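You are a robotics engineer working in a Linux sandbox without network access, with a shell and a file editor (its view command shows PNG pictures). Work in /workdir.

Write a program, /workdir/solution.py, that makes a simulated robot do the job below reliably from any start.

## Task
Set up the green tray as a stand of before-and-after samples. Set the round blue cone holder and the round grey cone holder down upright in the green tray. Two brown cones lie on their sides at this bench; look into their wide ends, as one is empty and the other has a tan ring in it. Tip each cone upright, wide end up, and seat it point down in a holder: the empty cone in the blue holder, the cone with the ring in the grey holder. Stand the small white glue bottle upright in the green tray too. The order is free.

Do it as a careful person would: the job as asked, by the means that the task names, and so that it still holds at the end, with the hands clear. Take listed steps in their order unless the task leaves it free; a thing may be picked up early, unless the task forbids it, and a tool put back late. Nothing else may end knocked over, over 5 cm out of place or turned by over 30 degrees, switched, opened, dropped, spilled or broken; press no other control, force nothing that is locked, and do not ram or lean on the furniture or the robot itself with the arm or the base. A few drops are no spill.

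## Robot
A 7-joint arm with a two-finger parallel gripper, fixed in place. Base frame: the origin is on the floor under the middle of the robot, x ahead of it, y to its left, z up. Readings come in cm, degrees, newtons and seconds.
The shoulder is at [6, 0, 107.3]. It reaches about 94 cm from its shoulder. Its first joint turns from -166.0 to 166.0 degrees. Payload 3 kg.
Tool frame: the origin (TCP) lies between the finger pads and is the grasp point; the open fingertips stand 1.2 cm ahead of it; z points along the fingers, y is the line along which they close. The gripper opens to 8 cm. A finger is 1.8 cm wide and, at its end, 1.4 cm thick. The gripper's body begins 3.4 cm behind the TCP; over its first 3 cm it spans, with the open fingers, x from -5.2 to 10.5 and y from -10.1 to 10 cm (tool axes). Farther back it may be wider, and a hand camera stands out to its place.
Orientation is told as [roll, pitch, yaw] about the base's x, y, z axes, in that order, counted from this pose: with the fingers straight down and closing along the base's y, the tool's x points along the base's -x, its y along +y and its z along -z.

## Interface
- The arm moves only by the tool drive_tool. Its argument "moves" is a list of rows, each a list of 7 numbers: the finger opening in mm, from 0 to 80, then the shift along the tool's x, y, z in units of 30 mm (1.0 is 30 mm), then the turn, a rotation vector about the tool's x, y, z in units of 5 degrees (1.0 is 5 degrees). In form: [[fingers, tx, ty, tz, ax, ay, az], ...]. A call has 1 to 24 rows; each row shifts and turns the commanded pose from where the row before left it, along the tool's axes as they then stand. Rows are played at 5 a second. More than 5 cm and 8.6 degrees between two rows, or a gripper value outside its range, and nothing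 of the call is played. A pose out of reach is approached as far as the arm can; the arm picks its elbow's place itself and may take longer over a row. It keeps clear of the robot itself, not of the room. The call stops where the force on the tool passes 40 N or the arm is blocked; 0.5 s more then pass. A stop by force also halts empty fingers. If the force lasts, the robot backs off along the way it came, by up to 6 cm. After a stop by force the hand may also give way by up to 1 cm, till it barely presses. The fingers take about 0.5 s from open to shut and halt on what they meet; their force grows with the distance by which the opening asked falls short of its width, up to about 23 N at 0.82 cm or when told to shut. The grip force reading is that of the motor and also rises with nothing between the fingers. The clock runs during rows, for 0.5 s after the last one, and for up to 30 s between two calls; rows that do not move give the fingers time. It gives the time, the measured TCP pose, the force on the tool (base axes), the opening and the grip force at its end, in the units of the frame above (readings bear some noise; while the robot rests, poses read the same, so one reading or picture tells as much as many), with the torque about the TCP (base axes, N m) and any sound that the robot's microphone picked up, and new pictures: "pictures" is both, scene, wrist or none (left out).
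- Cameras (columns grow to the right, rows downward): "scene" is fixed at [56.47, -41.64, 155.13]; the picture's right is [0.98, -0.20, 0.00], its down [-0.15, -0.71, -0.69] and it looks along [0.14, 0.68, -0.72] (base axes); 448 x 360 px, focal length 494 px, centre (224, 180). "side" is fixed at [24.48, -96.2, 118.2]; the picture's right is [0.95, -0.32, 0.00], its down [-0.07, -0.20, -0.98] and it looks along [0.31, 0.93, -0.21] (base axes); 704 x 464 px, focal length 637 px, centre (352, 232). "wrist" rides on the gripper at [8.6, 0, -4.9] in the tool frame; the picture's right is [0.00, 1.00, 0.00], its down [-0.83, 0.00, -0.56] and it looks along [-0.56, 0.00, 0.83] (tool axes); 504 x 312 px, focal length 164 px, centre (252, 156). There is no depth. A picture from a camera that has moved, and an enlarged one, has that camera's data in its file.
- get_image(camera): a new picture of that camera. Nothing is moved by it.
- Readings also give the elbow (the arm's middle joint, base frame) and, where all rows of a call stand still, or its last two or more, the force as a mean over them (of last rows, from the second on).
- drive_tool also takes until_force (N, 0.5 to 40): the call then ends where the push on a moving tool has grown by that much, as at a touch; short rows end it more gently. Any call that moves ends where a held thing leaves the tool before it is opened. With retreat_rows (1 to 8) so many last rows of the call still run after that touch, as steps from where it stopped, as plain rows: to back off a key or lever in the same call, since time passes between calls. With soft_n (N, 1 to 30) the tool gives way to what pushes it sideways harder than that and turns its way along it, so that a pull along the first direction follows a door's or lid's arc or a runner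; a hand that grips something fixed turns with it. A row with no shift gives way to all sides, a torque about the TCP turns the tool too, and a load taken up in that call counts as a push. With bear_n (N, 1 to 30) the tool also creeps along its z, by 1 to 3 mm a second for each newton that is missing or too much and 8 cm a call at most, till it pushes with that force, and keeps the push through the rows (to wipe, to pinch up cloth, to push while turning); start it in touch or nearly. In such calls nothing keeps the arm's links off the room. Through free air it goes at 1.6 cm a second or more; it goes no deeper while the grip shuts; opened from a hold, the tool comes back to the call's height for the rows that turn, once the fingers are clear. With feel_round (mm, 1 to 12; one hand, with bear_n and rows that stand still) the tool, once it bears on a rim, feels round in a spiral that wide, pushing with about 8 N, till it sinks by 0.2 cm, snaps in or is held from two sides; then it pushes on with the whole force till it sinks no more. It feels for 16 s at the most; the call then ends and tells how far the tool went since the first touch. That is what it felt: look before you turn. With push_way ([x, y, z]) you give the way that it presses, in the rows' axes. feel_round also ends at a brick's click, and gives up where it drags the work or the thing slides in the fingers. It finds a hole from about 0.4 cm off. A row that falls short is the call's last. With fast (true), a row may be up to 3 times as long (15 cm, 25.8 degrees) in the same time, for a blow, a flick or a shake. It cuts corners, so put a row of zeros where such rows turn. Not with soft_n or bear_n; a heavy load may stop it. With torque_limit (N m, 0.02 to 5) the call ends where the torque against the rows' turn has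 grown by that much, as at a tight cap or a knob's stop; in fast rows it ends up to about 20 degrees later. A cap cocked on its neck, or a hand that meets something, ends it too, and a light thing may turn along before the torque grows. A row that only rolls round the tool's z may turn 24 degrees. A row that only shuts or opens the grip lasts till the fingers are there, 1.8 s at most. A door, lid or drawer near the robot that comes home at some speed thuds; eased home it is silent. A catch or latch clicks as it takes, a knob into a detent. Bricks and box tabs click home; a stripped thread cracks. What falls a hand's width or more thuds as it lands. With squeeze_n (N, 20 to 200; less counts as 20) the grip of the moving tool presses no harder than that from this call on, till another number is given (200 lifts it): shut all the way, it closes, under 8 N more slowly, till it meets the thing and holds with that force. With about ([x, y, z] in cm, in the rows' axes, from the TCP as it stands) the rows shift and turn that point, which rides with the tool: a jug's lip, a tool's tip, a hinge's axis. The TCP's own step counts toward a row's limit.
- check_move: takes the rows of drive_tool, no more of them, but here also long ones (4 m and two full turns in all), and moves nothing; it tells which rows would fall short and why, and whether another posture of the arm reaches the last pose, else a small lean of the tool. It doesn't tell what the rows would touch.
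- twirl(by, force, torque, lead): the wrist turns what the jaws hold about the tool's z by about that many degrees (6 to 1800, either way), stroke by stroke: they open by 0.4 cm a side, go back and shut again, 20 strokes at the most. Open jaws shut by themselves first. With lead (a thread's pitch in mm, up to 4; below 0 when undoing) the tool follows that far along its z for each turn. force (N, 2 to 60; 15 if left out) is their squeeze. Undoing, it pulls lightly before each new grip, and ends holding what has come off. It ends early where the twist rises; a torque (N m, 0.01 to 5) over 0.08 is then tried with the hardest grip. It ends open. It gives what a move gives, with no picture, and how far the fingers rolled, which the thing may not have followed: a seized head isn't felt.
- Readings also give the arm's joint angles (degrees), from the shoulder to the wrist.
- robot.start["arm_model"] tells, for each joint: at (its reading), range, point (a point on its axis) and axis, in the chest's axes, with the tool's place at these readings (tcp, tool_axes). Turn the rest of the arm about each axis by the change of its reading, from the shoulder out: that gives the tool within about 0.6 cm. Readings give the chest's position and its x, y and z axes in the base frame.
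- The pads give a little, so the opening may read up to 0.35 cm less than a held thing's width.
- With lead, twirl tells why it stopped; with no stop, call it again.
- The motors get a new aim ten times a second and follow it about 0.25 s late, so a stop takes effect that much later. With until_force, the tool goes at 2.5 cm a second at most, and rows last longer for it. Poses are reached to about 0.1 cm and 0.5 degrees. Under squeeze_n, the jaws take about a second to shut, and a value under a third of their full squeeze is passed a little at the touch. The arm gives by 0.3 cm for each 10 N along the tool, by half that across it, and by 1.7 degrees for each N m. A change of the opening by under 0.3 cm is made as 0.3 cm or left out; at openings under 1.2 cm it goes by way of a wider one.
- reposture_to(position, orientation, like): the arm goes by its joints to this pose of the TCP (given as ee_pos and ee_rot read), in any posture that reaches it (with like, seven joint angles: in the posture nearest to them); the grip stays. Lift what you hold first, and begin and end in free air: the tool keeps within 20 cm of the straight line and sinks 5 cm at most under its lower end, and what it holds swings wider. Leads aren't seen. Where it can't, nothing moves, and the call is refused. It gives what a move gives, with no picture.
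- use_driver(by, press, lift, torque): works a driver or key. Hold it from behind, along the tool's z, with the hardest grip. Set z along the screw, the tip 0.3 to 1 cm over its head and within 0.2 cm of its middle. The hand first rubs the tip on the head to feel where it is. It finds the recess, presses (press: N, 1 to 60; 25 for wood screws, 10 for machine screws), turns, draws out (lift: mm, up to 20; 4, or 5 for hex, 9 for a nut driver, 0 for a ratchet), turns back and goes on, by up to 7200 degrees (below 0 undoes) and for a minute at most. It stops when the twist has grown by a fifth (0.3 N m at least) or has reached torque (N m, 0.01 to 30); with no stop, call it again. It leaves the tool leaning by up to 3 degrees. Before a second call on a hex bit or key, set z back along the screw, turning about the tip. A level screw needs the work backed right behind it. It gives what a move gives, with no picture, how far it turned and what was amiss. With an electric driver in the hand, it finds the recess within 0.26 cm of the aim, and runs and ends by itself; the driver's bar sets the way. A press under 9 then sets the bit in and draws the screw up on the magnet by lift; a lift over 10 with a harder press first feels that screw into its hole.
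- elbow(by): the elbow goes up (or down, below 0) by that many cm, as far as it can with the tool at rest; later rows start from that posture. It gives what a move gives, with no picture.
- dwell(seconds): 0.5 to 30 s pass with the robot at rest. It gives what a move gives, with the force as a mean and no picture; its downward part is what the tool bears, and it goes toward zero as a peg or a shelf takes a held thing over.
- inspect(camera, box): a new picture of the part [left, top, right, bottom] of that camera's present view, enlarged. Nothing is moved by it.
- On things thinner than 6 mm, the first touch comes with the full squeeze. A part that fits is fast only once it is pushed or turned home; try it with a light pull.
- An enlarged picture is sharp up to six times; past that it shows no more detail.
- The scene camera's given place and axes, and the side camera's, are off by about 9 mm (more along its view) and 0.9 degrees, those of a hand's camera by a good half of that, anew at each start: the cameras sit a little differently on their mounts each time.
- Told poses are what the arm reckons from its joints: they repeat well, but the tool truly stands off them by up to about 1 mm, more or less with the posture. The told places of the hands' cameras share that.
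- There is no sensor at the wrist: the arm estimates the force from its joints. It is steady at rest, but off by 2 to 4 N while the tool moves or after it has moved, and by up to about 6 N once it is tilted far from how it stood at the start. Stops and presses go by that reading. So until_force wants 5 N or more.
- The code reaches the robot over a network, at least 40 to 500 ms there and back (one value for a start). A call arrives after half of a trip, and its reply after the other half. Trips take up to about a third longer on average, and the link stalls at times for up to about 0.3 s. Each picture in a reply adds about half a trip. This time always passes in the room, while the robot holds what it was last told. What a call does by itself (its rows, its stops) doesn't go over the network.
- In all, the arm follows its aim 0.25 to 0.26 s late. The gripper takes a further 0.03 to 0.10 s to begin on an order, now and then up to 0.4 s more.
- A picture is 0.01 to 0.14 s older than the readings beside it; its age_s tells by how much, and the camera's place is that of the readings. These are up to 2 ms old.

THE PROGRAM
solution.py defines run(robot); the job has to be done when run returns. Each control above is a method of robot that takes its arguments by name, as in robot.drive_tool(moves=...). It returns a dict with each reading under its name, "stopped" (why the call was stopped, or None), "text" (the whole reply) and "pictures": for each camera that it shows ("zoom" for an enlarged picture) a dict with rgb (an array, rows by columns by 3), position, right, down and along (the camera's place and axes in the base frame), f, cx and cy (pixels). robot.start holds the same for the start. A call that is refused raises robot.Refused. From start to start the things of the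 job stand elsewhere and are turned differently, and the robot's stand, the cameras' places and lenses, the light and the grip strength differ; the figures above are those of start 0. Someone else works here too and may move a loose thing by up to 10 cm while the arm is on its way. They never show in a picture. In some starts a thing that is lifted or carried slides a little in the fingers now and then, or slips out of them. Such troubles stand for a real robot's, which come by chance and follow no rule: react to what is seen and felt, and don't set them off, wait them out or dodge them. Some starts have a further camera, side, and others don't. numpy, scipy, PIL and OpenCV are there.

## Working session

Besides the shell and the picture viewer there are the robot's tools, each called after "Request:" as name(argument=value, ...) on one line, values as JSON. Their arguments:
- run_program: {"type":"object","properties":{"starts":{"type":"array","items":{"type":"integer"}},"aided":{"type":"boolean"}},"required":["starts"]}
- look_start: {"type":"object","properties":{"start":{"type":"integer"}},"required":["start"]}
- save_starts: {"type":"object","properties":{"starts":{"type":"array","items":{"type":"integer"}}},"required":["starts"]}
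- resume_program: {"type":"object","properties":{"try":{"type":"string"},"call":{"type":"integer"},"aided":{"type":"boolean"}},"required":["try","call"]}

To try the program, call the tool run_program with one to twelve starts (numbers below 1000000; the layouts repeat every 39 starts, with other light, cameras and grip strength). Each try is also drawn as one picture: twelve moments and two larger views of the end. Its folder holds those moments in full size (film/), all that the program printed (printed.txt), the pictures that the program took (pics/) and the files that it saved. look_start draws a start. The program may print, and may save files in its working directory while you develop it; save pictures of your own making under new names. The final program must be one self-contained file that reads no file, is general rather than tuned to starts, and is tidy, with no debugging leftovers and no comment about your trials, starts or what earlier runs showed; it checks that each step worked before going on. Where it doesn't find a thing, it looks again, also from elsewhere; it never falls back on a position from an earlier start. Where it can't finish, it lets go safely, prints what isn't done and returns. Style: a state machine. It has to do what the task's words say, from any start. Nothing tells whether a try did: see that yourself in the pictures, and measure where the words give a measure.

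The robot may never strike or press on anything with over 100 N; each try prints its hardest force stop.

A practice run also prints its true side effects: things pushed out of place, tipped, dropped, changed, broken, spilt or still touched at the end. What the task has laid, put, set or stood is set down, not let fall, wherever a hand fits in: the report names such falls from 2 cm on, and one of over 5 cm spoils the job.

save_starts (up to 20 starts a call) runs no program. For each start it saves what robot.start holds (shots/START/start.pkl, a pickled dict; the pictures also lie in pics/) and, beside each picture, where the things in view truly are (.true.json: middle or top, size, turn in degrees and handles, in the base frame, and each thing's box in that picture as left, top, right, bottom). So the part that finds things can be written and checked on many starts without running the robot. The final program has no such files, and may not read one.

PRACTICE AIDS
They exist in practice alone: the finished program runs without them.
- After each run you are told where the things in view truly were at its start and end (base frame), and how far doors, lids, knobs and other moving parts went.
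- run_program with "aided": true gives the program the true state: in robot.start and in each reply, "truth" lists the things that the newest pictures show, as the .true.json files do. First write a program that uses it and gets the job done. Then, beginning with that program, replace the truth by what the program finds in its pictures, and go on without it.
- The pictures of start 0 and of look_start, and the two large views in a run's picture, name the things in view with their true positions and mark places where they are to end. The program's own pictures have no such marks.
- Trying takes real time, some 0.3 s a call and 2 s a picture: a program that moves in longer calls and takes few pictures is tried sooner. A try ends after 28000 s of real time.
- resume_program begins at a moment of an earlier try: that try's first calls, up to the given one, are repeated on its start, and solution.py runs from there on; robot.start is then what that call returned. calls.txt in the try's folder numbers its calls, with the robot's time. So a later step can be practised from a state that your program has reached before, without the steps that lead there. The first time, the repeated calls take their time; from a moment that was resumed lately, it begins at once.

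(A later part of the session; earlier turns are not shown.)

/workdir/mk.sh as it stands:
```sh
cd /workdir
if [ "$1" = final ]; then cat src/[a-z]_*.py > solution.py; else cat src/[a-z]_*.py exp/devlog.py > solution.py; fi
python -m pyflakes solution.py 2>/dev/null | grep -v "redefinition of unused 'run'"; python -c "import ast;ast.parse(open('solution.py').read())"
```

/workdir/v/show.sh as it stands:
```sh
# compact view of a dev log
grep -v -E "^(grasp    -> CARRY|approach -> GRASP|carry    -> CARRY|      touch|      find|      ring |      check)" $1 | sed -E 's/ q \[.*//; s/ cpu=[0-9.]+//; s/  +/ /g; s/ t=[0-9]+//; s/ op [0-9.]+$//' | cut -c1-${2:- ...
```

Request:
run_program(starts=[31,109,148,187,63,102], aided=true)

```text
start 31: the program ran to its end; ended at 295 s after 164 calls; force stops 0; side effects: none; picture: runs/051_start31/film.png
truly, at the start (base frame, cm): cone holder middle [89.4, 35.2, 77.6], turned 83.0 degrees; green packing tray top [55.8, 37.5, 75.4], turned -45.0 degrees; cone holder middle [62.9, 16.3, 77.6], turned -45.0 degrees; brown cone middle [70.6, 6.7, 76.8], turned 30.0 degrees; blue cone holder top [89.4, 35.2, 75.5], turned 83.0 degrees; finished cone middle [46.9, 36.2, 77.2], turned 130.0 degrees; grey cone holder top [62.9, 16.3, 75.5], turned -45.0 degrees; glue bottle middle [99.4, 5.8, 80.4], turned -50.0 degrees; green packing tray middle [55.8, 37.5, 77.5], turned -45.0 degrees; backpack strap middle [26.4, 42.3, 67.6]; black backpack middle [42.7, 62.8, 82.5], turned -45.0 degrees
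truly, at the end (base frame, cm): cone holder middle [59.6, 33.8, 78.0], turned 79.0 degrees; green packing tray top [55.9, 37.5, 75.4], turned -45.0 degrees; cone holder middle [57.8, 47.1, 78.0], turned -152.0 degrees; brown cone middle [59.6, 33.8, 80.8], turned -161.0 degrees; blue cone holder top [59.6, 33.8, 75.9], turned 79.0 degrees; finished cone middle [57.8, 47.1, 80.8], turned -152.0 degrees; grey cone holder top [57.8, 47.1, 75.9], turned -152.0 degrees; glue bottle middle [50.1, 31.6, 80.8], turned -56.0 degrees; green packing tray middle [55.9, 37.5, 77.5], turned -45.0 degrees; black backpack middle [42.7, 62.8, 82.5], turned -45.0 degrees; tied cable coil middle [67.5, 61.9, 75.8], turned -105.0 degrees; orange box middle [81.8, 67.7, 117.0], turned -39.0 degrees; marker pen middle [71.9, 75.5, 115.4], turned -49.0 degrees; blue label box middle [89.1, 61.6, 115.9], turned -39.0 degrees; marker pen middle [96.4, 50.5, 115.4], turned -42.0 degrees
The stand of samples is set up.

start 109: the program ran to its end; ended at 298 s after 171 calls; force stops 0; side effects: none; picture: runs/051_start109/film.png
truly, at the start (base frame, cm): cone holder middle [89.4, 35.1, 77.6], turned 83.0 degrees; green packing tray top [55.9, 37.5, 75.4], turned -45.0 degrees; cone holder middle [62.9, 16.3, 77.6], turned -45.0 degrees; brown cone middle [70.6, 6.6, 76.8], turned 30.0 degrees; blue cone holder top [89.4, 35.1, 75.5], turned 83.0 degrees; finished cone middle [46.9, 36.1, 77.2], turned 130.0 degrees; grey cone holder top [62.9, 16.3, 75.5], turned -45.0 degrees; glue bottle middle [99.4, 5.8, 80.4], turned -50.0 degrees; drill feed lever middle [23.6, 73.5, 111.5], turned to -0.0 degrees (shut 0.0, open 75.0); drill switch middle [11.1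, 70.5, 106.4], turned to -12.0 degrees (shut -12.0, open 12.0); drill quill middle [14.8, 74.2, 102.0], slid to -0.0 (shut 0.0, open 4.6); black backpack middle [42.7, 62.8, 82.5], turned -45.0 degrees; drill chuck middle [14.8, 74.2, 95.0], turned to 0.0 degrees (shut 0.0, open 360.0); backpack strap middle [26.4, 42.3, 67.6]; backpack strap middle [20.3, 48.2, 64.6]; green packing tray middle [55.9, 37.5, 77.5], turned -45.0 degrees
truly, at the end (base frame, cm): cone holder middle [60.0, 33.6, 78.0], turned 79.0 degrees; green packing tray top [55.9, 37.5, 75.4], turned -45.0 degrees; cone holder middle [57.7, 47.2, 78.0], turned -33.0 degrees; brown cone middle [60.0, 33.6, 80.8], turned 79.0 degrees; blue cone holder top [60.0, 33.6, 75.9], turned 79.0 degrees; finished cone middle [57.7, 47.2, 80.8], turned -153.0 degrees; grey cone holder top [57.7, 47.2, 75.9], turned -33.0 degrees; glue bottle middle [50.1, 31.7, 80.8], turned -84.0 degrees; green packing tray middle [55.9, 37.5, 77.5], turned -45.0 degrees; black backpack middle [42.7, 62.8, 82.5], turned -45.0 degrees; tied cable coil middle [67.5, 61.9, 75.8], turned -105.0 degrees; orange box middle [81.8, 67.7, 117.0], turned -39.0 degrees; marker pen middle [71.9, 75.4, 115.4], turned -49.0 degrees; blue label box middle [89.1, 61.5, 115.9], turned -39.0 degrees; marker pen middle [96.4, 50.4, 115.4], turned -42.0 degrees
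truly, parts that move: drill feed lever turns from 0 (shut) to 75 (open) degrees: -0 at the start, -0 to -0 on the way, -0 at the end; drill switch turns from -12 (shut) to 12 (open) degrees: -12 at the start, -12 to -12 on the way, -12 at the end; drill quill slides from 0 (shut) to 46 (open) mm: -0 at the start, -0 to -0 on the way, -0 at the end; drill chuck turns from 0 (shut) to 360 (open) degrees: 0 at the start, 0 to 0 on the way, 0 at the end
The stand of samples is set up.

start 148: the program ran to its end; ended at 302 s after 161 calls; force stops 0; side effects: none; picture: runs/051_start148/film.png
truly, at the start (base frame, cm): cone holder middle [89.4, 35.1, 77.6], turned 83.0 degrees; green packing tray top [55.9, 37.5, 75.4], turned -45.0 degrees; cone holder middle [62.9, 16.3, 77.6], turned -45.0 degrees; brown cone middle [70.6, 6.6, 76.8], turned 30.0 degrees; blue cone holder top [89.4, 35.1, 75.5], turned 83.0 degrees; finished cone middle [46.9, 36.1, 77.2], turned 130.0 degrees; grey cone holder top [62.9, 16.3, 75.5], turned -45.0 degrees; glue bottle middle [99.4, 5.8, 80.4], turned -50.0 degrees; black backpack middle [42.7, 62.8, 82.5], turned -45.0 degrees; green packing tray middle [55.9, 37.5, 77.5], turned -45.0 degrees; backpack strap middle [26.4, 42.3, 67.6]; backpack strap middle [20.3, 48.2, 64.6]; drill feed lever middle [23.6, 73.5, 111.5], turned to -0.0 degrees (shut 0.0, open 75.0); tied cable coil middle [67.5, 61.9, 75.8], turned -105.0 degrees; drill chuck middle [14.8, 74.2, 95.0], turned to 0.0 degrees (shut 0.0, open 360.0); drill switch middle [11.1, 70.5, 106.4], turned to -12.0 degrees (shut -12.0, open 12.0)
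truly, at the end (base frame, cm): cone holder middle [61.6, 43.6, 78.0], turned 97.0 degrees; green packing tray top [55.9, 37.5, 75.4], turned -45.0 degrees; cone holder middle [54.2, 27.8, 78.0], turned -89.0 degrees; brown cone middle [61.6, 43.6, 80.8], turned 37.0 degrees; blue cone holder top [61.6, 43.6, 75.9], turned 97.0 degrees; finished cone middle [54.2, 27.8, 80.8], turned -149.0 degrees; grey cone holder top [54.2, 27.8, 75.9], turned -89.0 degrees; glue bottle middle [55.8, 37.4, 80.8], turned -41.0 degrees; green packing tray middle [55.9, 37.5, 77.5], turned -45.0 degrees; black backpack middle [42.7, 62.8, 82.5], turned -45.0 degrees; tied cable coil middle [67.5, 61.9, 75.8], turned -105.0 degrees; orange box middle [81.8, 67.7, 117.0], turned -39.0 degrees; marker pen middle [71.9, 75.4, 115.4], turned -49.0 degrees; blue label box middle [89.1, 61.5, 115.9], turned -39.0 degrees; marker pen middle [96.4, 50.4, 115.4], turned -42.0 degrees; drill feed lever middle [23.6, 73.5, 111.5], turned to -0.0 degrees (shut 0.0, open 75.0)
truly, parts that move: drill feed lever turns from 0 (shut) to 75 (open) degrees: -0 at the start, -0 to -0 on the way, -0 at the end; drill chuck turns from 0 (shut) to 360 (open) degrees: 0 at the start, 0 to 0 on the way, 0 at the end; drill switch turns from -12 (shut) to 12 (open) degrees: -12 at the start, -12 to -12 on the way, -12 at the end
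The stand of samples is set up.

start 187: the program ran to its end; ended at 336 s after 163 calls; force stops 0; side effects: none; picture: runs/051_start187/film.png
truly, at the start (base frame, cm): cone holder middle [89.4, 35.1, 77.6], turned 83.0 degrees; green packing tray top [55.9, 37.5, 75.4], turned -45.0 degrees; cone holder middle [62.9, 16.3, 77.6], turned -45.0 degrees; brown cone middle [70.6, 6.6, 76.8], turned 30.0 degrees; blue cone holder top [89.4, 35.1, 75.5], turned 83.0 degrees; finished cone middle [46.9, 36.1, 77.2], turned 130.0 degrees; grey cone holder top [62.9, 16.3, 75.5], turned -45.0 degrees; glue bottle middle [99.4, 5.8, 80.4], turned -50.0 degrees; drill feed lever middle [23.6, 73.5, 111.5], turned to -0.0 degrees (shut 0.0, open 75.0); drill quill middle [14.8, 74.2, 102.0], slid to -0.0 (shut 0.0, open 4.6); drill chuck middle [14.8, 74.2, 95.0], turned to 0.0 degrees (shut 0.0, open 360.0); backpack strap middle [26.4, 42.3, 67.6]; black backpack middle [42.7, 62.8, 82.5], turned -45.0 degrees
truly, at the end (base frame, cm): cone holder middle [61.6, 43.1, 78.0], turned 98.0 degrees; green packing tray top [55.9, 37.5, 75.4], turned -45.0 degrees; cone holder middle [54.0, 27.7, 78.0], turned -90.0 degrees; brown cone middle [61.6, 43.1, 80.8], turned 38.0 degrees; blue cone holder top [61.6, 43.1, 75.9], turned 98.0 degrees; finished cone middle [54.0, 27.7, 80.8], turned -150.0 degrees; grey cone holder top [54.0, 27.7, 75.9], turned -90.0 degrees; glue bottle middle [55.7, 37.3, 80.8], turned -92.0 degrees; green packing tray middle [55.9, 37.5, 77.5], turned -45.0 degrees; black backpack middle [42.7, 62.8, 82.5], turned -45.0 degrees; tied cable coil middle [67.5, 61.9, 75.8], turned -105.0 degrees; orange box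 middle [81.8, 67.7, 117.0], turned -39.0 degrees; marker pen middle [71.9, 75.4, 115.4], turned -49.0 degrees; blue label box middle [89.1, 61.5, 115.9], turned -39.0 degrees; marker pen middle [96.4, 50.4, 115.4], turned -42.0 degrees
truly, parts that move: drill feed lever turns from 0 (shut) to 75 (open) degrees: -0 at the start, -0 to -0 on the way, -0 at the end; drill quill slides from 0 (shut) to 46 (open) mm: -0 at the start, -0 to -0 on the way, -0 at the end; drill chuck turns from 0 (shut) to 360 (open) degrees: 0 at the start, 0 to 0 on the way, 0 at the end
The stand of samples is set up.

start 63: the program ran to its end; ended at 322 s after 158 calls; force stops 0; side effects: none; picture: runs/051_start63/film.png
truly, at the start (base frame, cm): cone holder middle [85.7, 39.0, 77.6], turned 151.0 degrees; green packing tray top [55.9, 37.5, 75.4], turned -45.0 degrees; cone holder middle [62.9, 16.3, 77.6], turned -45.0 degrees; brown cone middle [70.6, 6.6, 76.8], turned 30.0 degrees; blue cone holder top [85.7, 39.0, 75.5], turned 151.0 degrees; finished cone middle [46.9, 36.1, 77.2], turned 130.0 degrees; grey cone holder top [62.9, 16.3, 75.5], turned -45.0 degrees; glue bottle middle [92.5, -0.6, 80.4], turned -104.0 degrees; black backpack middle [42.7, 62.8, 82.5], turned -45.0 degrees; green packing tray middle [55.9, 37.5, 77.5], turned -45.0 degrees; backpack strap middle [26.4, 42.3, 67.6]; backpack strap middle [20.3, 48.2, 64.6]; tied cable coil middle [67.5, 61.9, 75.8], turned -105.0 degrees; drill cable middle [26.4, 51.6, 58.5]
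truly, at the end (base frame, cm): cone holder middle [59.6, 33.6, 78.0], turned -89.0 degrees; green packing tray top [55.9, 37.5, 75.4], turned -45.0 degrees; cone holder middle [57.7, 47.3, 78.0], turned -17.0 degrees; brown cone middle [59.6, 33.6, 80.8], turned -149.0 degrees; blue cone holder top [59.6, 33.6, 75.9], turned -89.0 degrees; finished cone middle [57.7, 47.3, 80.8], turned 163.0 degrees; glue bottle middle [50.0, 31.6, 80.8], turned -138.0 degrees; green packing tray middle [55.9, 37.5, 77.5], turned -45.0 degrees; black backpack middle [42.7, 62.8, 82.5], turned -45.0 degrees; tied cable coil middle [67.5, 61.9, 75.8], turned -105.0 degrees; orange box middle [81.8, 67.7, 117.0], turned -39.0 degrees; blue label box middle [89.1, 61.5, 115.9], turned -39.0 degrees; marker pen middle [96.4, 50.4, 115.4], turned -42.0 degrees; drill feed lever middle [23.6, 73.5, 111.5], turned to -0.0 degrees (shut 0.0, open 75.0)
truly, parts that move: drill feed lever turns from 0 (shut) to 75 (open) degrees: -0 at the start, -0 to -0 on the way, -0 at the end
The stand of samples is set up.

start 102: the program ran to its end; ended at 282 s after 145 calls; force stops 0; side effects: none; picture: runs/051_start102/film.png
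truly, at the start (base frame, cm): cone holder middle [85.7, 39.0, 77.6], turned 151.0 degrees; green packing tray top [55.9, 37.5, 75.4], turned -45.0 degrees; cone holder middle [62.9, 16.3, 77.6], turned -45.0 degrees; brown cone middle [70.6, 6.6, 76.8], turned 30.0 degrees; blue cone holder top [85.7, 39.0, 75.5], turned 151.0 degrees; finished cone middle [46.9, 36.1, 77.2], turned 130.0 degrees; grey cone holder top [62.9, 16.3, 75.5], turned -45.0 degrees; glue bottle middle [92.5, -0.6, 80.4], turned -104.0 degrees; green packing tray middle [55.9, 37.5, 77.5], turned -45.0 degrees; black backpack middle [42.7, 62.8, 82.5], turned -45.0 degrees; backpack strap middle [26.4, 42.3, 67.6]
truly, at the end (base frame, cm): cone holder middle [59.8, 33.4, 78.0], turned -87.0 degrees; green packing tray top [55.9, 37.5, 75.4], turned -45.0 degrees; cone holder middle [57.8, 47.4, 78.0], turned -137.0 degrees; brown cone middle [59.8, 33.4, 80.8], turned 93.0 degrees; blue cone holder top [59.8, 33.4, 75.9], turned -87.0 degrees; finished cone middle [57.8, 47.4, 80.8], turned 163.0 degrees; grey cone holder top [57.8, 47.4, 75.9], turned -137.0 degrees; glue bottle middle [50.1, 31.7, 80.8], turned -108.0 degrees; green packing tray middle [55.9, 37.5, 77.5], turned -45.0 degrees; black backpack middle [42.7, 62.8, 82.5], turned -45.0 degrees; tied cable coil middle [67.5, 61.9, 75.8], turned -105.0 degrees; orange box middle [81.8, 67.7, 117.0], turned -39.0 degrees; marker pen middle [71.9, 75.4, 115.4], turned -49.0 degrees; blue label box middle [89.1, 61.5, 115.9], turned -39.0 degrees; marker pen middle [96.4, 50.4, 115.4], turned -42.0 degrees
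truly, parts that move: drill feed lever turns from 0 (shut) to 75 (open) degrees: -0 at the start, -0 to -0 on the way, -0 at the end
The stand of samples is set up.
```

```bash
cd /workdir && for s in 31 109 148 187 63 102; do echo "== $s"; grep -A4 "glue bottle final" runs/051_start$s/dev.txt | grep -E "^(plan|approach|grasp|  )" | sed -E 's/ cpu=[0-9.]+//; s/ M[0-9]+\/[0-9]+//; s/ q \[.*//; s/ t=[0-9]+ pic=[0-9]+//; s/  +/ /g' | cut -c1-120; grep -E "STOP|FAILED|UNTW" runs/051_start$s/dev.txt | cut -c1-150; grep -o "M[0-9]*/[0-9]*" runs/051_start$s/dev.txt | tail -1; done
```

```text
== 31
plan -> APPROACH glue bottle final=0 | r90.8 a2 z84.6 tilt47 to-23 | r75.7 a9 z84.7 tilt44 to-10
approach -> GRASP glue err [ 0.04 -0.02 0. ] yaw -9 tilt 0/0 op 7.97
grasp -> CARRY op 0.40
 slid 0.21 0.9
plan -> APPROACH glue bottle final=1 | r76.5 a9 z79.3 tilt32 to-92 | r54.4 a36 z79.7 tilt32 to-165
approach -> GRASP glue err [ 0. -0.03 0. ] yaw -7 tilt 0/0 op 8.00
grasp -> CARRY op 3.01
M240/343
== 109
plan -> APPROACH glue bottle final=0 | r90.5 a2 z84.9 tilt47 to-27 | r75.6 a9 z85.1 tilt44 to-5
approach -> GRASP glue err [0.04 0.05 0. ] yaw -6 tilt 0/0 op 7.96
grasp -> CARRY op 0.31
plan -> APPROACH glue bottle final=1 | r76.2 a9 z79.3 tilt32 to-63 | r54.5 a36 z79.7 tilt32 to-165
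approach -> GRASP glue err [0.05 0.08 0. ] yaw -7 tilt 0/0 op 8.00
grasp -> CARRY op 2.77
 slid 0.13 1.3
M239/350
== 148
plan -> APPROACH glue bottle final=0 | r90.6 a3 z84.9 tilt47 to-27 | r76.3 a11 z85.1 tilt44 to-5
approach -> GRASP glue err [0.02 0.09 0. ] yaw -5 tilt 0/0 op 8.00
grasp -> CARRY op 0.31
 slid 0.17 1.0
plan -> APPROACH glue bottle final=1 | r77.0 a11 z79.3 tilt32 to-83 | r62.6 a37 z79.7 tilt32 to-165
approach -> GRASP glue err [0.04 0.21 0. ] yaw -2 tilt 0/0 op 7.96
grasp -> CARRY op 3.00
 slid 0.08 1.4
      travel FAILED r68.8 a-5 z86.3 tilt51 to109 from r70.6 a38 z90.0 tilt0 to0
M240/344
== 187
plan -> APPROACH glue bottle final=0 | r90.9 a2 z85.0 tilt52 to-28 | r78.5 a8 z85.1 tilt50 to-4
approach -> GRASP glue err [-0.08 -0.15 0. ] yaw -6 tilt 0/0 op 7.98
grasp -> CARRY op 0.37
 slid 0.31 0.1
plan -> APPROACH glue bottle final=1 | r79.1 a9 z79.3 tilt32 to-59 | r62.5 a37 z79.7 tilt32 to-165
approach -> GRASP glue err [-0.1 0.02 0. ] yaw -6 tilt 0/0 op 8.00
grasp -> CARRY op 2.67
 slid 0.11 0.3
      travel FAILED r68.7 a-5 z86.3 tilt51 to110 from r70.4 a38 z90.0 tilt0 to45
M240/351
== 63
plan -> APPROACH glue bottle final=0 | r86.4 a-0 z82.5 tilt38 to-43 | r72.8 a12 z82.5 tilt38 to5
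approach -> GRASP glue err [0.03 0.12 0. ] yaw -4 tilt 0/0 op 7.98
grasp -> CARRY op 1.47
 slid 0.36 0.1
plan -> APPROACH glue bottle final=1 | r72.8 a11 z79.3 tilt32 to-52 | r54.5 a36 z79.7 tilt32 to180
approach -> GRASP glue err [-0.08 0.13 0. ] yaw 3 tilt 0/0 op 7.98
grasp -> CARRY op 2.07
M239/347
== 102
plan -> APPROACH glue bottle final=0 | r86.5 a-0 z82.5 tilt38 to-43 | r72.9 a11 z82.5 tilt38 to5
approach -> GRASP glue err [-0.01 0.11 0. ] yaw -8 tilt 0/0 op 7.98
grasp -> CARRY op 1.48
plan -> APPROACH glue bottle final=1 | r73.1 a11 z79.3 tilt32 to-69 | r54.5 a36 z79.7 tilt32 to-165
approach -> GRASP glue err [0.2 0.32 0. ] yaw 27 tilt 0/0 op 7.98
grasp -> CARRY op 2.21
M240/363
```

```bash
cd /workdir && rm -rf /tmp/src_051 && cp -r src /tmp/src_051 && bash mk.sh
```

```text
(no output)
```

Request:
run_program(starts=[384,385,386,387,388,389,390,391,392,393,394,395])

```text
start 384: the program ran to its end; ended at 243 s after 131 calls; force stops 0; side effects: none; picture: runs/052_start384/film.png
truly, at the start (base frame, cm): cone holder middle [41.0, 79.3, 77.6], turned -10.0 degrees; green packing tray top [13.0, 66.0, 75.4], turned 0.0 degrees; cone holder middle [33.0, 56.0, 77.6], turned 0.0 degrees; brown cone middle [45.2, 54.6, 76.8], turned 75.0 degrees; blue cone holder top [41.0, 79.3, 75.5], turned -10.0 degrees; finished cone middle [7.6, 58.7, 77.2], turned 175.0 degrees; grey cone holder top [33.0, 56.0, 75.5], turned 0.0 degrees; glue bottle middle [55.7, 58.7, 80.4], turned 30.0 degrees
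truly, at the end (base frame, cm): cone holder middle [12.9, 57.7, 78.0], turned 23.0 degrees; green packing tray top [13.0, 66.0, 75.4], turned 0.0 degrees; cone holder middle [12.9, 74.1, 78.0], turned 84.0 degrees; brown cone middle [12.9, 57.7, 80.8], turned 143.0 degrees; blue cone holder top [12.9, 57.7, 75.9], turned 23.0 degrees; finished cone middle [12.9, 74.1, 80.8], turned 144.0 degrees; grey cone holder top [12.9, 74.1, 75.9], turned 84.0 degrees; glue bottle middle [13.0, 66.1, 80.8], turned 56.0 degrees; green packing tray middle [13.0, 66.0, 77.5], turned 0.0 degrees; black backpack middle [-14.2, 74.6, 82.5], turned 0.0 degrees; tied cable coil middle [4.0, 91.5, 75.8], turned -60.0 degrees; marker pen middle [-2.5, 104.2, 115.4], turned -4.0 degrees; orange box middle [10.0, 105.7, 117.0], turned 6.0 degrees; blue label box middle [19.5, 106.5, 115.9], turned 6.0 degrees; drill feed lever middle [-35.3, 68.7, 111.5], turned to -0.0 degrees (shut 0.0, open 75.0)
truly, parts that move: drill feed lever turns from 0 (shut) to 75 (open) degrees: -0 at the start, -0 to -0 on the way, -0 at the end
The stand of samples is set up.

start 385: the program ran to its end; ended at 250 s after 140 calls; force stops 0; side effects: none; picture: runs/052_start385/film.png
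truly, at the start (base frame, cm): cone holder middle [52.0, 67.1, 77.6], turned -3.0 degrees; green packing tray top [13.0, 66.0, 75.4], turned 0.0 degrees; cone holder middle [33.0, 56.0, 77.6], turned 0.0 degrees; brown cone middle [45.2, 54.6, 76.8], turned 75.0 degrees; blue cone holder top [52.0, 67.1, 75.5], turned -3.0 degrees; finished cone middle [7.6, 58.7, 77.2], turned 175.0 degrees; grey cone holder top [33.0, 56.0, 75.5], turned 0.0 degrees; glue bottle middle [60.7, 51.8, 80.4], turned -70.0 degrees; green packing tray middle [13.0, 66.0, 77.5], turned 0.0 degrees; black backpack middle [-14.2, 74.6, 82.5], turned 0.0 degrees
truly, at the end (base frame, cm): cone holder middle [12.9, 57.9, 78.0], turned 69.0 degrees; green packing tray top [13.0, 66.0, 75.4], turned 0.0 degrees; cone holder middle [12.8, 73.9, 78.0], turned 89.0 degrees; brown cone middle [12.9, 57.9, 80.8], turned 129.0 degrees; blue cone holder top [12.9, 57.9, 75.9], turned 69.0 degrees; finished cone middle [12.8, 73.8, 80.8], turned 150.0 degrees; grey cone holder top [12.8, 73.9, 75.9], turned 89.0 degrees; glue bottle middle [12.9, 66.0, 80.8], turned 42.0 degrees; green packing tray middle [13.0, 66.0, 77.5], turned 0.0 degrees; black backpack middle [-14.2, 74.6, 82.5], turned 0.0 degrees; tied cable coil middle [4.0, 91.5, 75.8], turned -60.0 degrees; orange box middle [10.0, 105.7, 117.0], turned 6.0 degrees; marker pen middle [-2.5, 104.2, 115.4], turned -4.0 degrees
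truly, parts that move: drill feed lever turns from 0 (shut) to 75 (open) degrees: -0 at the start, -0 to -0 on the way, -0 at the end
The stand of samples is set up.

start 386: the program ran to its end; ended at 296 s after 164 calls; force stops 0; side effects: none; picture: runs/052_start386/film.png
truly, at the start (base frame, cm): cone holder middle [94.4, 15.3, 77.6], turned -136.0 degrees; green packing tray top [55.9, 37.5, 75.4], turned -45.0 degrees; cone holder middle [61.7, 15.9, 77.6], turned 44.0 degrees; brown cone middle [70.6, 6.6, 76.8], turned 30.0 degrees; blue cone holder top [94.4, 15.3, 75.5], turned -136.0 degrees; finished cone middle [46.9, 36.1, 77.2], turned 130.0 degrees; grey cone holder top [61.7, 15.9, 75.5], turned 44.0 degrees; glue bottle middle [92.9, 1.3, 80.4], turned 169.0 degrees
truly, at the end (base frame, cm): cone holder middle [50.1, 31.9, 78.0], turned -84.0 degrees; green packing tray top [55.9, 37.5, 75.4], turned -45.0 degrees; cone holder middle [61.7, 43.4, 78.0], turned 95.0 degrees; brown cone middle [50.1, 31.9, 80.8], turned 96.0 degrees; finished cone middle [61.7, 43.4, 80.8], turned 95.0 degrees; grey cone holder top [61.7, 43.4, 75.9], turned 95.0 degrees; glue bottle middle [55.9, 37.6, 80.8], turned -110.0 degrees; green packing tray middle [55.9, 37.5, 77.5], turned -45.0 degrees; black backpack middle [42.7, 62.8, 82.5], turned -45.0 degrees; tied cable coil middle [67.5, 61.9, 75.8], turned -105.0 degrees; marker pen middle [71.9, 75.4, 115.4], turned -49.0 degrees; orange box middle [81.8, 67.7, 117.0], turned -39.0 degrees; blue label box middle [89.1, 61.5, 115.9], turned -39.0 degrees; drill feed lever middle [23.6, 73.5, 111.5], turned to -0.0 degrees (shut 0.0, open 75.0); marker pen middle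 [96.4, 50.4, 115.4], turned -42.0 degrees
truly, parts that move: drill feed lever turns from 0 (shut) to 75 (open) degrees: -0 at the start, -0 to -0 on the way, -0 at the end
The stand of samples is set up.

start 387: the program ran to its end; ended at 262 s after 146 calls; force stops 0; side effects: none; picture: runs/052_start387/film.png
truly, at the start (base frame, cm): cone holder middle [34.5, 86.4, 77.6], turned -110.0 degrees; green packing tray top [13.0, 66.0, 75.4], turned 0.0 degrees; cone holder middle [33.0, 56.0, 77.6], turned 0.0 degrees; brown cone middle [45.2, 54.6, 76.8], turned 75.0 degrees; blue cone holder top [34.5, 86.4, 75.5], turned -110.0 degrees; finished cone middle [7.6, 58.7, 77.2], turned 175.0 degrees; grey cone holder top [33.0, 56.0, 75.5], turned 0.0 degrees; glue bottle middle [58.2, 68.5, 80.4], turned -16.0 degrees
truly, at the end (base frame, cm): cone holder middle [13.0, 58.0, 78.0], turned -159.0 degrees; green packing tray top [13.0, 66.0, 75.4], turned 0.0 degrees; cone holder middle [7.7, 74.5, 78.0], turned 42.0 degrees; brown cone middle [13.0, 58.0, 80.8], turned 140.0 degrees; finished cone middle [7.7, 74.5, 80.8], turned -138.0 degrees; grey cone holder top [7.7, 74.5, 75.9], turned 42.0 degrees; glue bottle middle [13.3, 66.1, 80.8], turned 36.0 degrees; green packing tray middle [13.0, 66.0, 77.5], turned 0.0 degrees; black backpack middle [-14.2, 74.6, 82.5], turned 0.0 degrees; tied cable coil middle [4.0, 91.5, 75.8], turned -60.0 degrees; orange box middle [10.0, 105.7, 117.0], turned 6.0 degrees; marker pen middle [-2.5, 104.2, 115.4], turned -4.0 degrees; blue label box middle [19.5, 106.5, 115.9], turned 6.0 degrees; marker pen middle [32.5, 103.8, 115.4], turned 3.0 degrees
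The stand of samples is set up.

start 388: the program ran to its end; ended at 254 s after 139 calls; force stops 0; side effects: none; picture: runs/052_start388/film.png
truly, at the start (base frame, cm): cone holder middle [38.3, 74.7, 77.6], turned -46.0 degrees; green packing tray top [13.0, 66.0, 75.4], turned 0.0 degrees; cone holder middle [33.0, 56.0, 77.6], turned 0.0 degrees; brown cone middle [45.2, 54.6, 76.8], turned 75.0 degrees; blue cone holder top [38.3, 74.7, 75.5], turned -46.0 degrees; finished cone middle [7.6, 58.7, 77.2], turned 175.0 degrees; grey cone holder top [33.0, 56.0, 75.5], turned 0.0 degrees; glue bottle middle [60.7, 71.1, 80.4], turned -140.0 degrees; green packing tray middle [13.0, 66.0, 77.5], turned 0.0 degrees
truly, at the end (base frame, cm): cone holder middle [12.9, 58.1, 78.0], turned -38.0 degrees; green packing tray top [13.0, 66.0, 75.4], turned 0.0 degrees; cone holder middle [7.4, 74.3, 78.0], turned 28.0 degrees; brown cone middle [12.9, 58.1, 80.8], turned 142.0 degrees; finished cone middle [7.4, 74.3, 80.8], turned -152.0 degrees; grey cone holder top [7.4, 74.3, 75.9], turned 28.0 degrees; glue bottle middle [12.9, 66.2, 80.8], turned -83.0 degrees; green packing tray middle [13.0, 66.0, 77.5], turned 0.0 degrees; black backpack middle [-14.2, 74.6, 82.5], turned 0.0 degrees; tied cable coil middle [4.0, 91.5, 75.8], turned -60.0 degrees; orange box middle [10.0, 105.7, 117.0], turned 6.0 degrees; marker pen middle [-2.5, 104.2, 115.4], turned -4.0 degrees; blue label box middle [19.5, 106.5, 115.9], turned 6.0 degrees; marker pen middle [32.5, 103.8, 115.4], turned 3.0 degrees
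truly, parts that move: drill feed lever turns from 0 (shut) to 75 (open) degrees: -0 at the start, -0 to -0 on the way, -0 at the end
The stand of samples is set up.

start 389: the program ran to its end; ended at 306 s after 162 calls; force stops 0; side effects: none; picture: runs/052_start389/film.png
truly, at the start (base frame, cm): cone holder middle [48.0, 80.6, 77.6], turned 73.0 degrees; green packing tray top [13.0, 66.0, 75.4], turned 0.0 degrees; cone holder middle [33.0, 56.0, 77.6], turned 0.0 degrees; brown cone middle [45.2, 54.6, 76.8], turned 75.0 degrees; blue cone holder top [48.0, 80.6, 75.5], turned 73.0 degrees; finished cone middle [7.6, 58.7, 77.2], turned 175.0 degrees; grey cone holder top [33.0, 56.0, 75.5], turned 0.0 degrees; glue bottle middle [61.7, 62.5, 80.4], turned 70.0 degrees; green packing tray middle [13.0, 66.0, 77.5], turned 0.0 degrees
truly, at the end (base frame, cm): cone holder middle [12.9, 57.7, 78.0], turned 81.0 degrees; green packing tray top [13.0, 66.0, 75.4], turned 0.0 degrees; cone holder middle [12.9, 74.1, 78.0], turned 30.0 degrees; brown cone middle [12.9, 57.7, 80.8], turned 141.0 degrees; blue cone holder top [12.9, 57.7, 75.9], turned 81.0 degrees; finished cone middle [12.9, 74.1, 80.8], turned 150.0 degrees; grey cone holder top [12.9, 74.1, 75.9], turned 30.0 degrees; glue bottle middle [12.9, 66.2, 80.8], turned 115.0 degrees; green packing tray middle [13.0, 66.0, 77.5], turned 0.0 degrees; black backpack middle [-14.2, 74.6, 82.5], turned 0.0 degrees; tied cable coil middle [4.0, 91.5, 75.8], turned -60.0 degrees; orange box middle [10.0, 105.7, 117.0], turned 6.0 degrees; marker pen middle [-2.5, 104.2, 115.4], turned -4.0 degrees; blue label box middle [19.5, 106.5, 115.9], turned 6.0 degrees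; marker pen middle [32.5, 103.8, 115.4], turned 3.0 degrees
The stand of samples is set up.

start 390: the program ran to its end; ended at 261 s after 149 calls; force stops 0; side effects: none; picture: runs/052_start390/film.png
truly, at the start (base frame, cm): cone holder middle [92.5, 20.8, 77.6], turned -44.0 degrees; green packing tray top [53.3, 32.1, 75.4], turned -47.0 degrees; cone holder middle [80.0, 23.6, 77.6], turned 64.0 degrees; brown cone middle [70.6, 6.7, 76.8], turned 30.0 degrees; blue cone holder top [92.5, 20.8, 75.5], turned -44.0 degrees; finished cone middle [44.3, 31.1, 77.2], turned 128.0 degrees; grey cone holder top [80.0, 23.6, 75.5], turned 64.0 degrees; glue bottle middle [96.2, 8.9, 80.4], turned 178.0 degrees; green packing tray middle [53.3, 32.1, 77.5], turned -47.0 degrees
truly, at the end (base frame, cm): cone holder middle [57.2, 28.1, 78.0], turned 81.0 degrees; green packing tray top [53.3, 32.1, 75.4], turned -47.0 degrees; cone holder middle [55.5, 41.8, 78.0], turned 98.0 degrees; brown cone middle [57.2, 28.1, 80.8], turned -159.0 degrees; blue cone holder top [57.2, 28.1, 75.9], turned 81.0 degrees; finished cone middle [55.5, 41.8, 80.8], turned 158.0 degrees; glue bottle middle [47.4, 26.5, 80.8], turned 22.0 degrees; green packing tray middle [53.3, 32.1, 77.5], turned -47.0 degrees; black backpack middle [42.7, 62.8, 82.5], turned -45.0 degrees; tied cable coil middle [67.5, 61.9, 75.8], turned -105.0 degrees
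The stand of samples is set up.

start 391: the program ran to its end; ended at 287 s after 173 calls; force stops 0; side effects: none; picture: runs/052_start391/film.png
truly, at the start (base frame, cm): cone holder middle [32.9, 81.1, 77.6], turned -172.0 degrees; green packing tray top [13.0, 71.0, 75.4], turned 0.0 degrees; cone holder middle [33.0, 61.0, 77.6], turned 0.0 degrees; brown cone middle [45.2, 59.6, 76.8], turned 75.0 degrees; blue cone holder top [32.9, 81.1, 75.5], turned -172.0 degrees; finished cone middle [7.6, 63.7, 77.2], turned 175.0 degrees; grey cone holder top [33.0, 61.0, 75.5], turned 0.0 degrees; glue bottle middle [50.5, 79.1, 80.4], turned -26.0 degrees; green packing tray middle [13.0, 71.0, 77.5], turned 0.0 degrees
truly, at the end (base frame, cm): cone holder middle [13.0, 62.8, 78.0], turned -154.0 degrees; green packing tray top [13.0, 71.0, 75.4], turned 0.0 degrees; cone holder middle [7.2, 79.2, 78.0], turned 24.0 degrees; brown cone middle [13.0, 62.8, 80.8], turned 146.0 degrees; blue cone holder top [13.0, 62.8, 75.9], turned -154.0 degrees; finished cone middle [7.2, 79.2, 80.8], turned -156.0 degrees; grey cone holder top [7.2, 79.2, 75.9], turned 24.0 degrees; glue bottle middle [13.0, 71.0, 80.8], turned -1.0 degrees; green packing tray middle [13.0, 71.0, 77.5], turned 0.0 degrees; black backpack middle [-14.2, 79.6, 82.5], turned 0.0 degrees; tied cable coil middle [4.0, 96.5, 75.8], turned -60.0 degrees; orange box middle [10.0, 110.7, 117.0], turned 6.0 degrees; marker pen middle [-2.5, 109.2, 115.4], turned -4.0 degrees; blue label box middle [19.5, 111.5, 115.9], turned 6.0 degrees
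truly, parts that move: drill feed lever turns from 0 (shut) to 75 (open) degrees: -0 at the start, -0 to -0 on the way, -0 at the end
The stand of samples is set up.

start 392: the program ran to its end; ended at 244 s after 135 calls; force stops 0; side effects: none; picture: runs/052_start392/film.png
truly, at the start (base frame, cm): cone holder middle [37.1, 75.2, 77.6], turned 98.0 degrees; green packing tray top [13.0, 66.0, 75.4], turned 0.0 degrees; cone holder middle [33.0, 56.0, 77.6], turned 0.0 degrees; brown cone middle [45.2, 54.6, 76.8], turned 75.0 degrees; blue cone holder top [37.1, 75.2, 75.5], turned 98.0 degrees; finished cone middle [7.6, 58.7, 77.2], turned 175.0 degrees; grey cone holder top [33.0, 56.0, 75.5], turned 0.0 degrees; glue bottle middle [48.7, 64.5, 80.4], turned -42.0 degrees; green packing tray middle [13.0, 66.0, 77.5], turned 0.0 degrees; black backpack middle [-14.2, 74.6, 82.5], turned 0.0 degrees
truly, at the end (base frame, cm): cone holder middle [13.1, 57.9, 78.0], turned 82.0 degrees; green packing tray top [13.0, 66.0, 75.4], turned 0.0 degrees; cone holder middle [18.7, 74.2, 78.0], turned 19.0 degrees; brown cone middle [13.1, 57.9, 80.8], turned 142.0 degrees; blue cone holder top [13.1, 57.9, 75.9], turned 82.0 degrees; finished cone middle [18.7, 74.2, 80.8], turned 139.0 degrees; grey cone holder top [18.7, 74.2, 75.9], turned 19.0 degrees; glue bottle middle [13.0, 66.0, 80.8], turned -12.0 degrees; green packing tray middle [13.0, 66.0, 77.5], turned 0.0 degrees; black backpack middle [-14.2, 74.6, 82.5], turned 0.0 degrees; tied cable coil middle [4.0, 91.5, 75.8], turned -60.0 degrees; orange box middle [10.0, 105.7, 117.0], turned 6.0 degrees; marker pen middle [-2.5, 104.2, 115.4], turned -4.0 degrees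; blue label box middle [19.5, 106.5, 115.9], turned 6.0 degrees; marker pen middle [32.5, 103.8, 115.4], turned 3.0 degrees
truly, parts that move: drill feed lever turns from 0 (shut) to 75 (open) degrees: -0 at the start, -0 to -0 on the way, -0 at the end
The stand of samples is set up.

start 393: the program ran to its end; ended at 314 s after 154 calls; force stops 0; side effects: none; picture: runs/052_start393/film.png
truly, at the start (base frame, cm): cone holder middle [83.9, 21.8, 77.6], turned -107.0 degrees; green packing tray top [55.9, 37.5, 75.4], turned -45.0 degrees; cone holder middle [61.4, 16.5, 77.6], turned -32.0 degrees; brown cone middle [70.6, 6.6, 76.8], turned 30.0 degrees; blue cone holder top [83.9, 21.8, 75.5], turned -107.0 degrees; finished cone middle [46.9, 36.1, 77.2], turned 130.0 degrees; grey cone holder top [61.4, 16.5, 75.5], turned -32.0 degrees; glue bottle middle [93.5, 11.5, 80.4], turned 81.0 degrees; green packing tray middle [55.9, 37.5, 77.5], turned -45.0 degrees; backpack strap middle [26.4, 42.3, 67.6]
truly, at the end (base frame, cm): cone holder middle [61.7, 43.3, 78.0], turned -80.0 degrees; green packing tray top [55.9, 37.5, 75.4], turned -45.0 degrees; cone holder middle [54.1, 27.6, 78.0], turned -93.0 degrees; brown cone middle [61.7, 43.3, 80.8], turned 100.0 degrees; blue cone holder top [61.7, 43.3, 75.9], turned -80.0 degrees; finished cone middle [54.1, 27.6, 80.8], turned -152.0 degrees; glue bottle middle [59.8, 33.5, 80.8], turned -22.0 degrees; green packing tray middle [55.9, 37.5, 77.5], turned -45.0 degrees; black backpack middle [42.7, 62.8, 82.5], turned -45.0 degrees; tied cable coil middle [67.5, 61.9, 75.8], turned -105.0 degrees; orange box middle [81.8, 67.7, 117.0], turned -39.0 degrees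; marker pen middle [71.9, 75.4, 115.4], turned -49.0 degrees; blue label box middle [89.1, 61.5, 115.9], turned -39.0 degrees; marker pen middle [96.4, 50.4, 115.4], turned -42.0 degrees
truly, parts that move: drill feed lever turns from 0 (shut) to 75 (open) degrees: -0 at the start, -0 to -0 on the way, -0 at the end
The glue bottle slipped out of the fingers.
The stand of samples is set up.

start 394: the program ran to its end; ended at 307 s after 145 calls; force stops 0; side effects: none; picture: runs/052_start394/film.png
truly, at the start (base frame, cm): cone holder middle [83.9, 33.6, 77.6], turned 0.0 degrees; green packing tray top [55.8, 37.5, 75.4], turned -45.0 degrees; cone holder middle [74.0, 23.9, 77.6], turned 149.0 degrees; brown cone middle [70.6, 6.7, 76.8], turned 30.0 degrees; blue cone holder top [83.9, 33.6, 75.5], turned 0.0 degrees; finished cone middle [46.9, 36.2, 77.2], turned 130.0 degrees; grey cone holder top [74.0, 23.9, 75.5], turned 149.0 degrees; glue bottle middle [95.9, 7.1, 80.4], turned 28.0 degrees
truly, at the end (base frame, cm): cone holder middle [46.2, 36.0, 78.0], turned 32.0 degrees; green packing tray top [55.9, 37.5, 75.4], turned -45.0 degrees; cone holder middle [57.7, 47.3, 78.0], turned 161.0 degrees; brown cone middle [46.2, 36.0, 80.8], turned -148.0 degrees; blue cone holder top [46.2, 36.0, 75.9], turned 32.0 degrees; finished cone middle [57.7, 47.3, 80.8], turned 161.0 degrees; grey cone holder top [57.7, 47.3, 75.9], turned 161.0 degrees; glue bottle middle [55.8, 37.5, 80.8], turned 142.0 degrees; green packing tray middle [55.9, 37.5, 77.5], turned -45.0 degrees; black backpack middle [42.7, 62.8, 82.5], turned -45.0 degrees; tied cable coil middle [67.5, 61.9, 75.8], turned -105.0 degrees; orange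 box middle [81.8, 67.7, 117.0], turned -39.0 degrees; blue label box middle [89.1, 61.6, 115.9], turned -39.0 degrees; marker pen middle [96.4, 50.5, 115.4], turned -42.0 degrees; drill feed lever middle [23.6, 73.5, 111.5], turned to -0.0 degrees (shut 0.0, open 75.0)
truly, parts that move: drill feed lever turns from 0 (shut) to 75 (open) degrees: -0 at the start, -0 to -0 on the way, -0 at the end
The stand of samples is set up.

start 395: the program ran to its end; ended at 403 s after 223 calls; force stops 0; side effects: none; picture: runs/052_start395/film.png
truly, at the start (base frame, cm): cone holder middle [92.8, 22.0, 77.6], turned 95.0 degrees; green packing tray top [59.2, 41.6, 75.4], turned -46.0 degrees; cone holder middle [67.2, 23.1, 77.6], turned -46.0 degrees; brown cone middle [77.7, 13.7, 76.8], turned 30.0 degrees; blue cone holder top [92.8, 22.0, 75.5], turned 95.0 degrees; finished cone middle [50.2, 40.4, 77.2], turned 129.0 degrees; grey cone holder top [67.2, 23.1, 75.5], turned -46.0 degrees; glue bottle middle [90.2, 4.5, 80.4], turned 27.0 degrees; green packing tray middle [59.2, 41.6, 77.5], turned -46.0 degrees; backpack strap middle [33.5, 49.4, 67.6]
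truly, at the end (base frame, cm): cone holder middle [49.4, 39.8, 78.0], turned -89.0 degrees; green packing tray top [59.2, 41.6, 75.4], turned -46.0 degrees; cone holder middle [65.0, 46.7, 78.0], turned 39.0 degrees; brown cone middle [49.4, 39.8, 80.8], turned 91.0 degrees; blue cone holder top [49.4, 39.8, 75.9], turned -89.0 degrees; finished cone middle [65.0, 46.7, 80.8], turned 40.0 degrees; grey cone holder top [65.0, 46.7, 75.9], turned 39.0 degrees; glue bottle middle [57.1, 31.8, 80.8], turned -126.0 degrees; green packing tray middle [59.2, 41.6, 77.5], turned -46.0 degrees; black backpack middle [49.8, 69.9, 82.5], turned -45.0 degrees; tied cable coil middle [74.6, 69.0, 75.8], turned -105.0 degrees; marker pen middle [79.0, 82.6, 115.4], turned -49.0 degrees
truly, parts that move: drill feed lever turns from 0 (shut) to 75 (open) degrees: -0 at the start, -0 to -0 on the way, -0 at the end
The grey holder slipped out of the fingers.
The ring cone slipped out of the fingers.
The stand of samples is set up.
```

```bash
cd /workdir; for s in 393 395; do echo "== $s"; bash v/show.sh runs/052_start$s/dev.txt 105 | grep -v -E "^(carry -> PLACE|place -> PLAN| slid 0\.[0-4])" | sed -E 's/ M[0-9]+\/[0-9]+//; s/ pic=[0-9]+//'; done; for s in 384 385 386 387 388 389 390 391 392 394; do echo "$s $(grep -c -E 'FAILED' runs/052_start$s/dev.txt) $(grep -c -E 'STOP' runs/052_start$s/dev.txt) $(grep -c '^plan' runs/052_start$s/dev.txt) $(grep -o 'M[0-9]*/[0-9]*' runs/052_start$s/dev.txt | tail -1)"; done | tr '\n' ';'
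```

```text
== 393
[('RLIMIT_AS', (-1, -1)), ('RLIMIT_CPU', (-1, -1)), ('RLIMIT_DATA', (-1, -1)), ('RLIMIT_RSS', (-1, -1))]
survey -> IDENTIFY [ 0.09 0.11 -0.52 0.05 0.3 0.65] 3624
 green tray [55.88 37.43 77.5 ] 
 blue holder [83.93 21.62 77.6 ] 
 first cone [46.89 36.05 77.15] 
 second cone [70.63 6.56 76.75] 
 grey holder [61.41 16.45 77.6 ] 
 glue bottle [93.74 11.33 80.4 ] 
identify -> PLAN
plan -> APPROACH grey holder final=1 | r57.8 a17 z78.7 tilt0 to131 | r55.4 a30 z79.1 tilt0
plan -> APPROACH ring cone final=1 | r58.9 a41 z79.8 tilt34 to138 | r56.1 a29 z85.8 tilt4
plan -> APPROACH glue bottle final=1 | r87.9 a7 z79.6 tilt36 to-11 | r63.7 a32 z80.0 tilt
 STOP stopped in row 4: the held thing left the tool; the commanded pose is now the measured one [-2.9, -
 travel FAILED r63.8 a32 z81.4 tilt36 to-135 from r86.8 a9 z89.0 tilt36 to-16
carry -> PLAN
plan -> SEARCH glue bottle final=1 | r87.9 a8 z79.6 tilt36 to-11 | r63.8 a32 z79.9 tilt36
search -> PLAN
plan -> APPROACH glue bottle final=1 | r88.0 a7 z79.6 tilt36 to-13 | r63.7 a32 z80.0 tilt
plan -> APPROACH blue holder final=1 | r80.8 a16 z78.7 tilt12 to7 | r70.4 a38 z79.1 tilt1
plan -> APPROACH empty cone final=1 | r66.4 a2 z79.4 tilt45 to96 | r69.2 a38 z85.9 tilt32
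plan -> REVIEW 
review -> PLAN
plan -> LEAVE 
leave -> None 
== 395
[('RLIMIT_AS', (-1, -1)), ('RLIMIT_CPU', (-1, -1)), ('RLIMIT_DATA', (-1, -1)), ('RLIMIT_RSS', (-1, -1))]
survey -> IDENTIFY [-0.54 0.11 -0.23 -0.41 -0.16 -0.39] 2600
 green tray [59.23 41.62 77.5 ] 
 blue holder [92.99 22.01 77.6 ] 
 first cone [50.26 40.4 77.15] 
 second cone [77.79 13.76 76.75] 
 grey holder [67.29 23.11 77.6 ] 
 glue bottle [90.44 4.41 80.4 ] 
identify -> PLAN
plan -> APPROACH grey holder final=1 | r65.5 a21 z78.7 tilt0 to117 | r75.7 a39 z79.1 tilt0
 STOP stopped in row 4: the held thing left the tool; the commanded pose is now the measured one [-0.1, -
 travel FAILED r75.7 a39 z80.6 tilt0 to180 from r65.7 a21 z88.1 tilt0 to73
carry -> PLAN
plan -> SEARCH grey holder final=1 | r65.5 a21 z78.7 tilt0 to117 | r75.7 a39 z79.1 tilt0 
search -> PLAN
plan -> APPROACH grey holder final=1 | r65.4 a21 z78.7 tilt0 to114 | r75.7 a39 z79.1 tilt
plan -> APPROACH ring cone final=1 | r64.3 a42 z79.8 tilt34 to136 | r74.3 a39 z85.8 tilt4
 slid 1.47 8.0
 STOP stopped in row 3: the held thing left the tool; the commanded pose is now the measured one [-1.1, 2
plan -> SEARCH ring cone final=1 | r64.2 a42 z79.8 tilt34 to136 | r74.0 a39 z86.3 tilt48 
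search -> PLAN
plan -> APPROACH ring cone final=0 | r75.1 a40 z84.9 tilt29 to-28 | r76.3 a20 z79.4 tilt2
 track grey holder HIDDEN 
plan -> APPROACH blue holder final=1 | r89.4 a14 z79.3 tilt44 to-10 | r59.2 a42 z79.7 til
plan -> APPROACH glue bottle final=1 | r84.2 a3 z79.3 tilt40 to-4 | r68.2 a33 z79.7 tilt4
grasp -> PLAN
plan -> APPROACH empty cone final=1 | r74.1 a7 z79.4 tilt45 to90 | r57.7 a43 z85.9 tilt32
 travel FAILED r64.1 a38 z107.0 tilt0 to0 from r70.9 a4 z95.1 tilt40 to-5
 UNTWIST [36. 16. 2. 97. -0. 67. 0.]
plan -> APPROACH glue bottle final=1 | r84.0 a3 z79.6 tilt36 to-41 | r60.7 a32 z80.0 tilt
 slid 0.55 1.4
plan -> APPROACH ring cone final=1 | r76.3 a20 z79.4 tilt39 to75 | r74.1 a39 z85.9 tilt40
 track grey holder HIDDEN 
plan -> REVIEW 
review -> PLAN
plan -> LEAVE 
leave -> None 
384 0 0 7 M238/342;385 0 0 7 M239/347;386 0 0 9 M240/349;387 0 0 8 M238/341;388 4 0 8 M238/337;389 0 0 9 M240/348;390 0 0 8 M240/343;391 0 0 10 M240/345;392 0 0 8 M238/348;394 0 0 8 M240/347;
```

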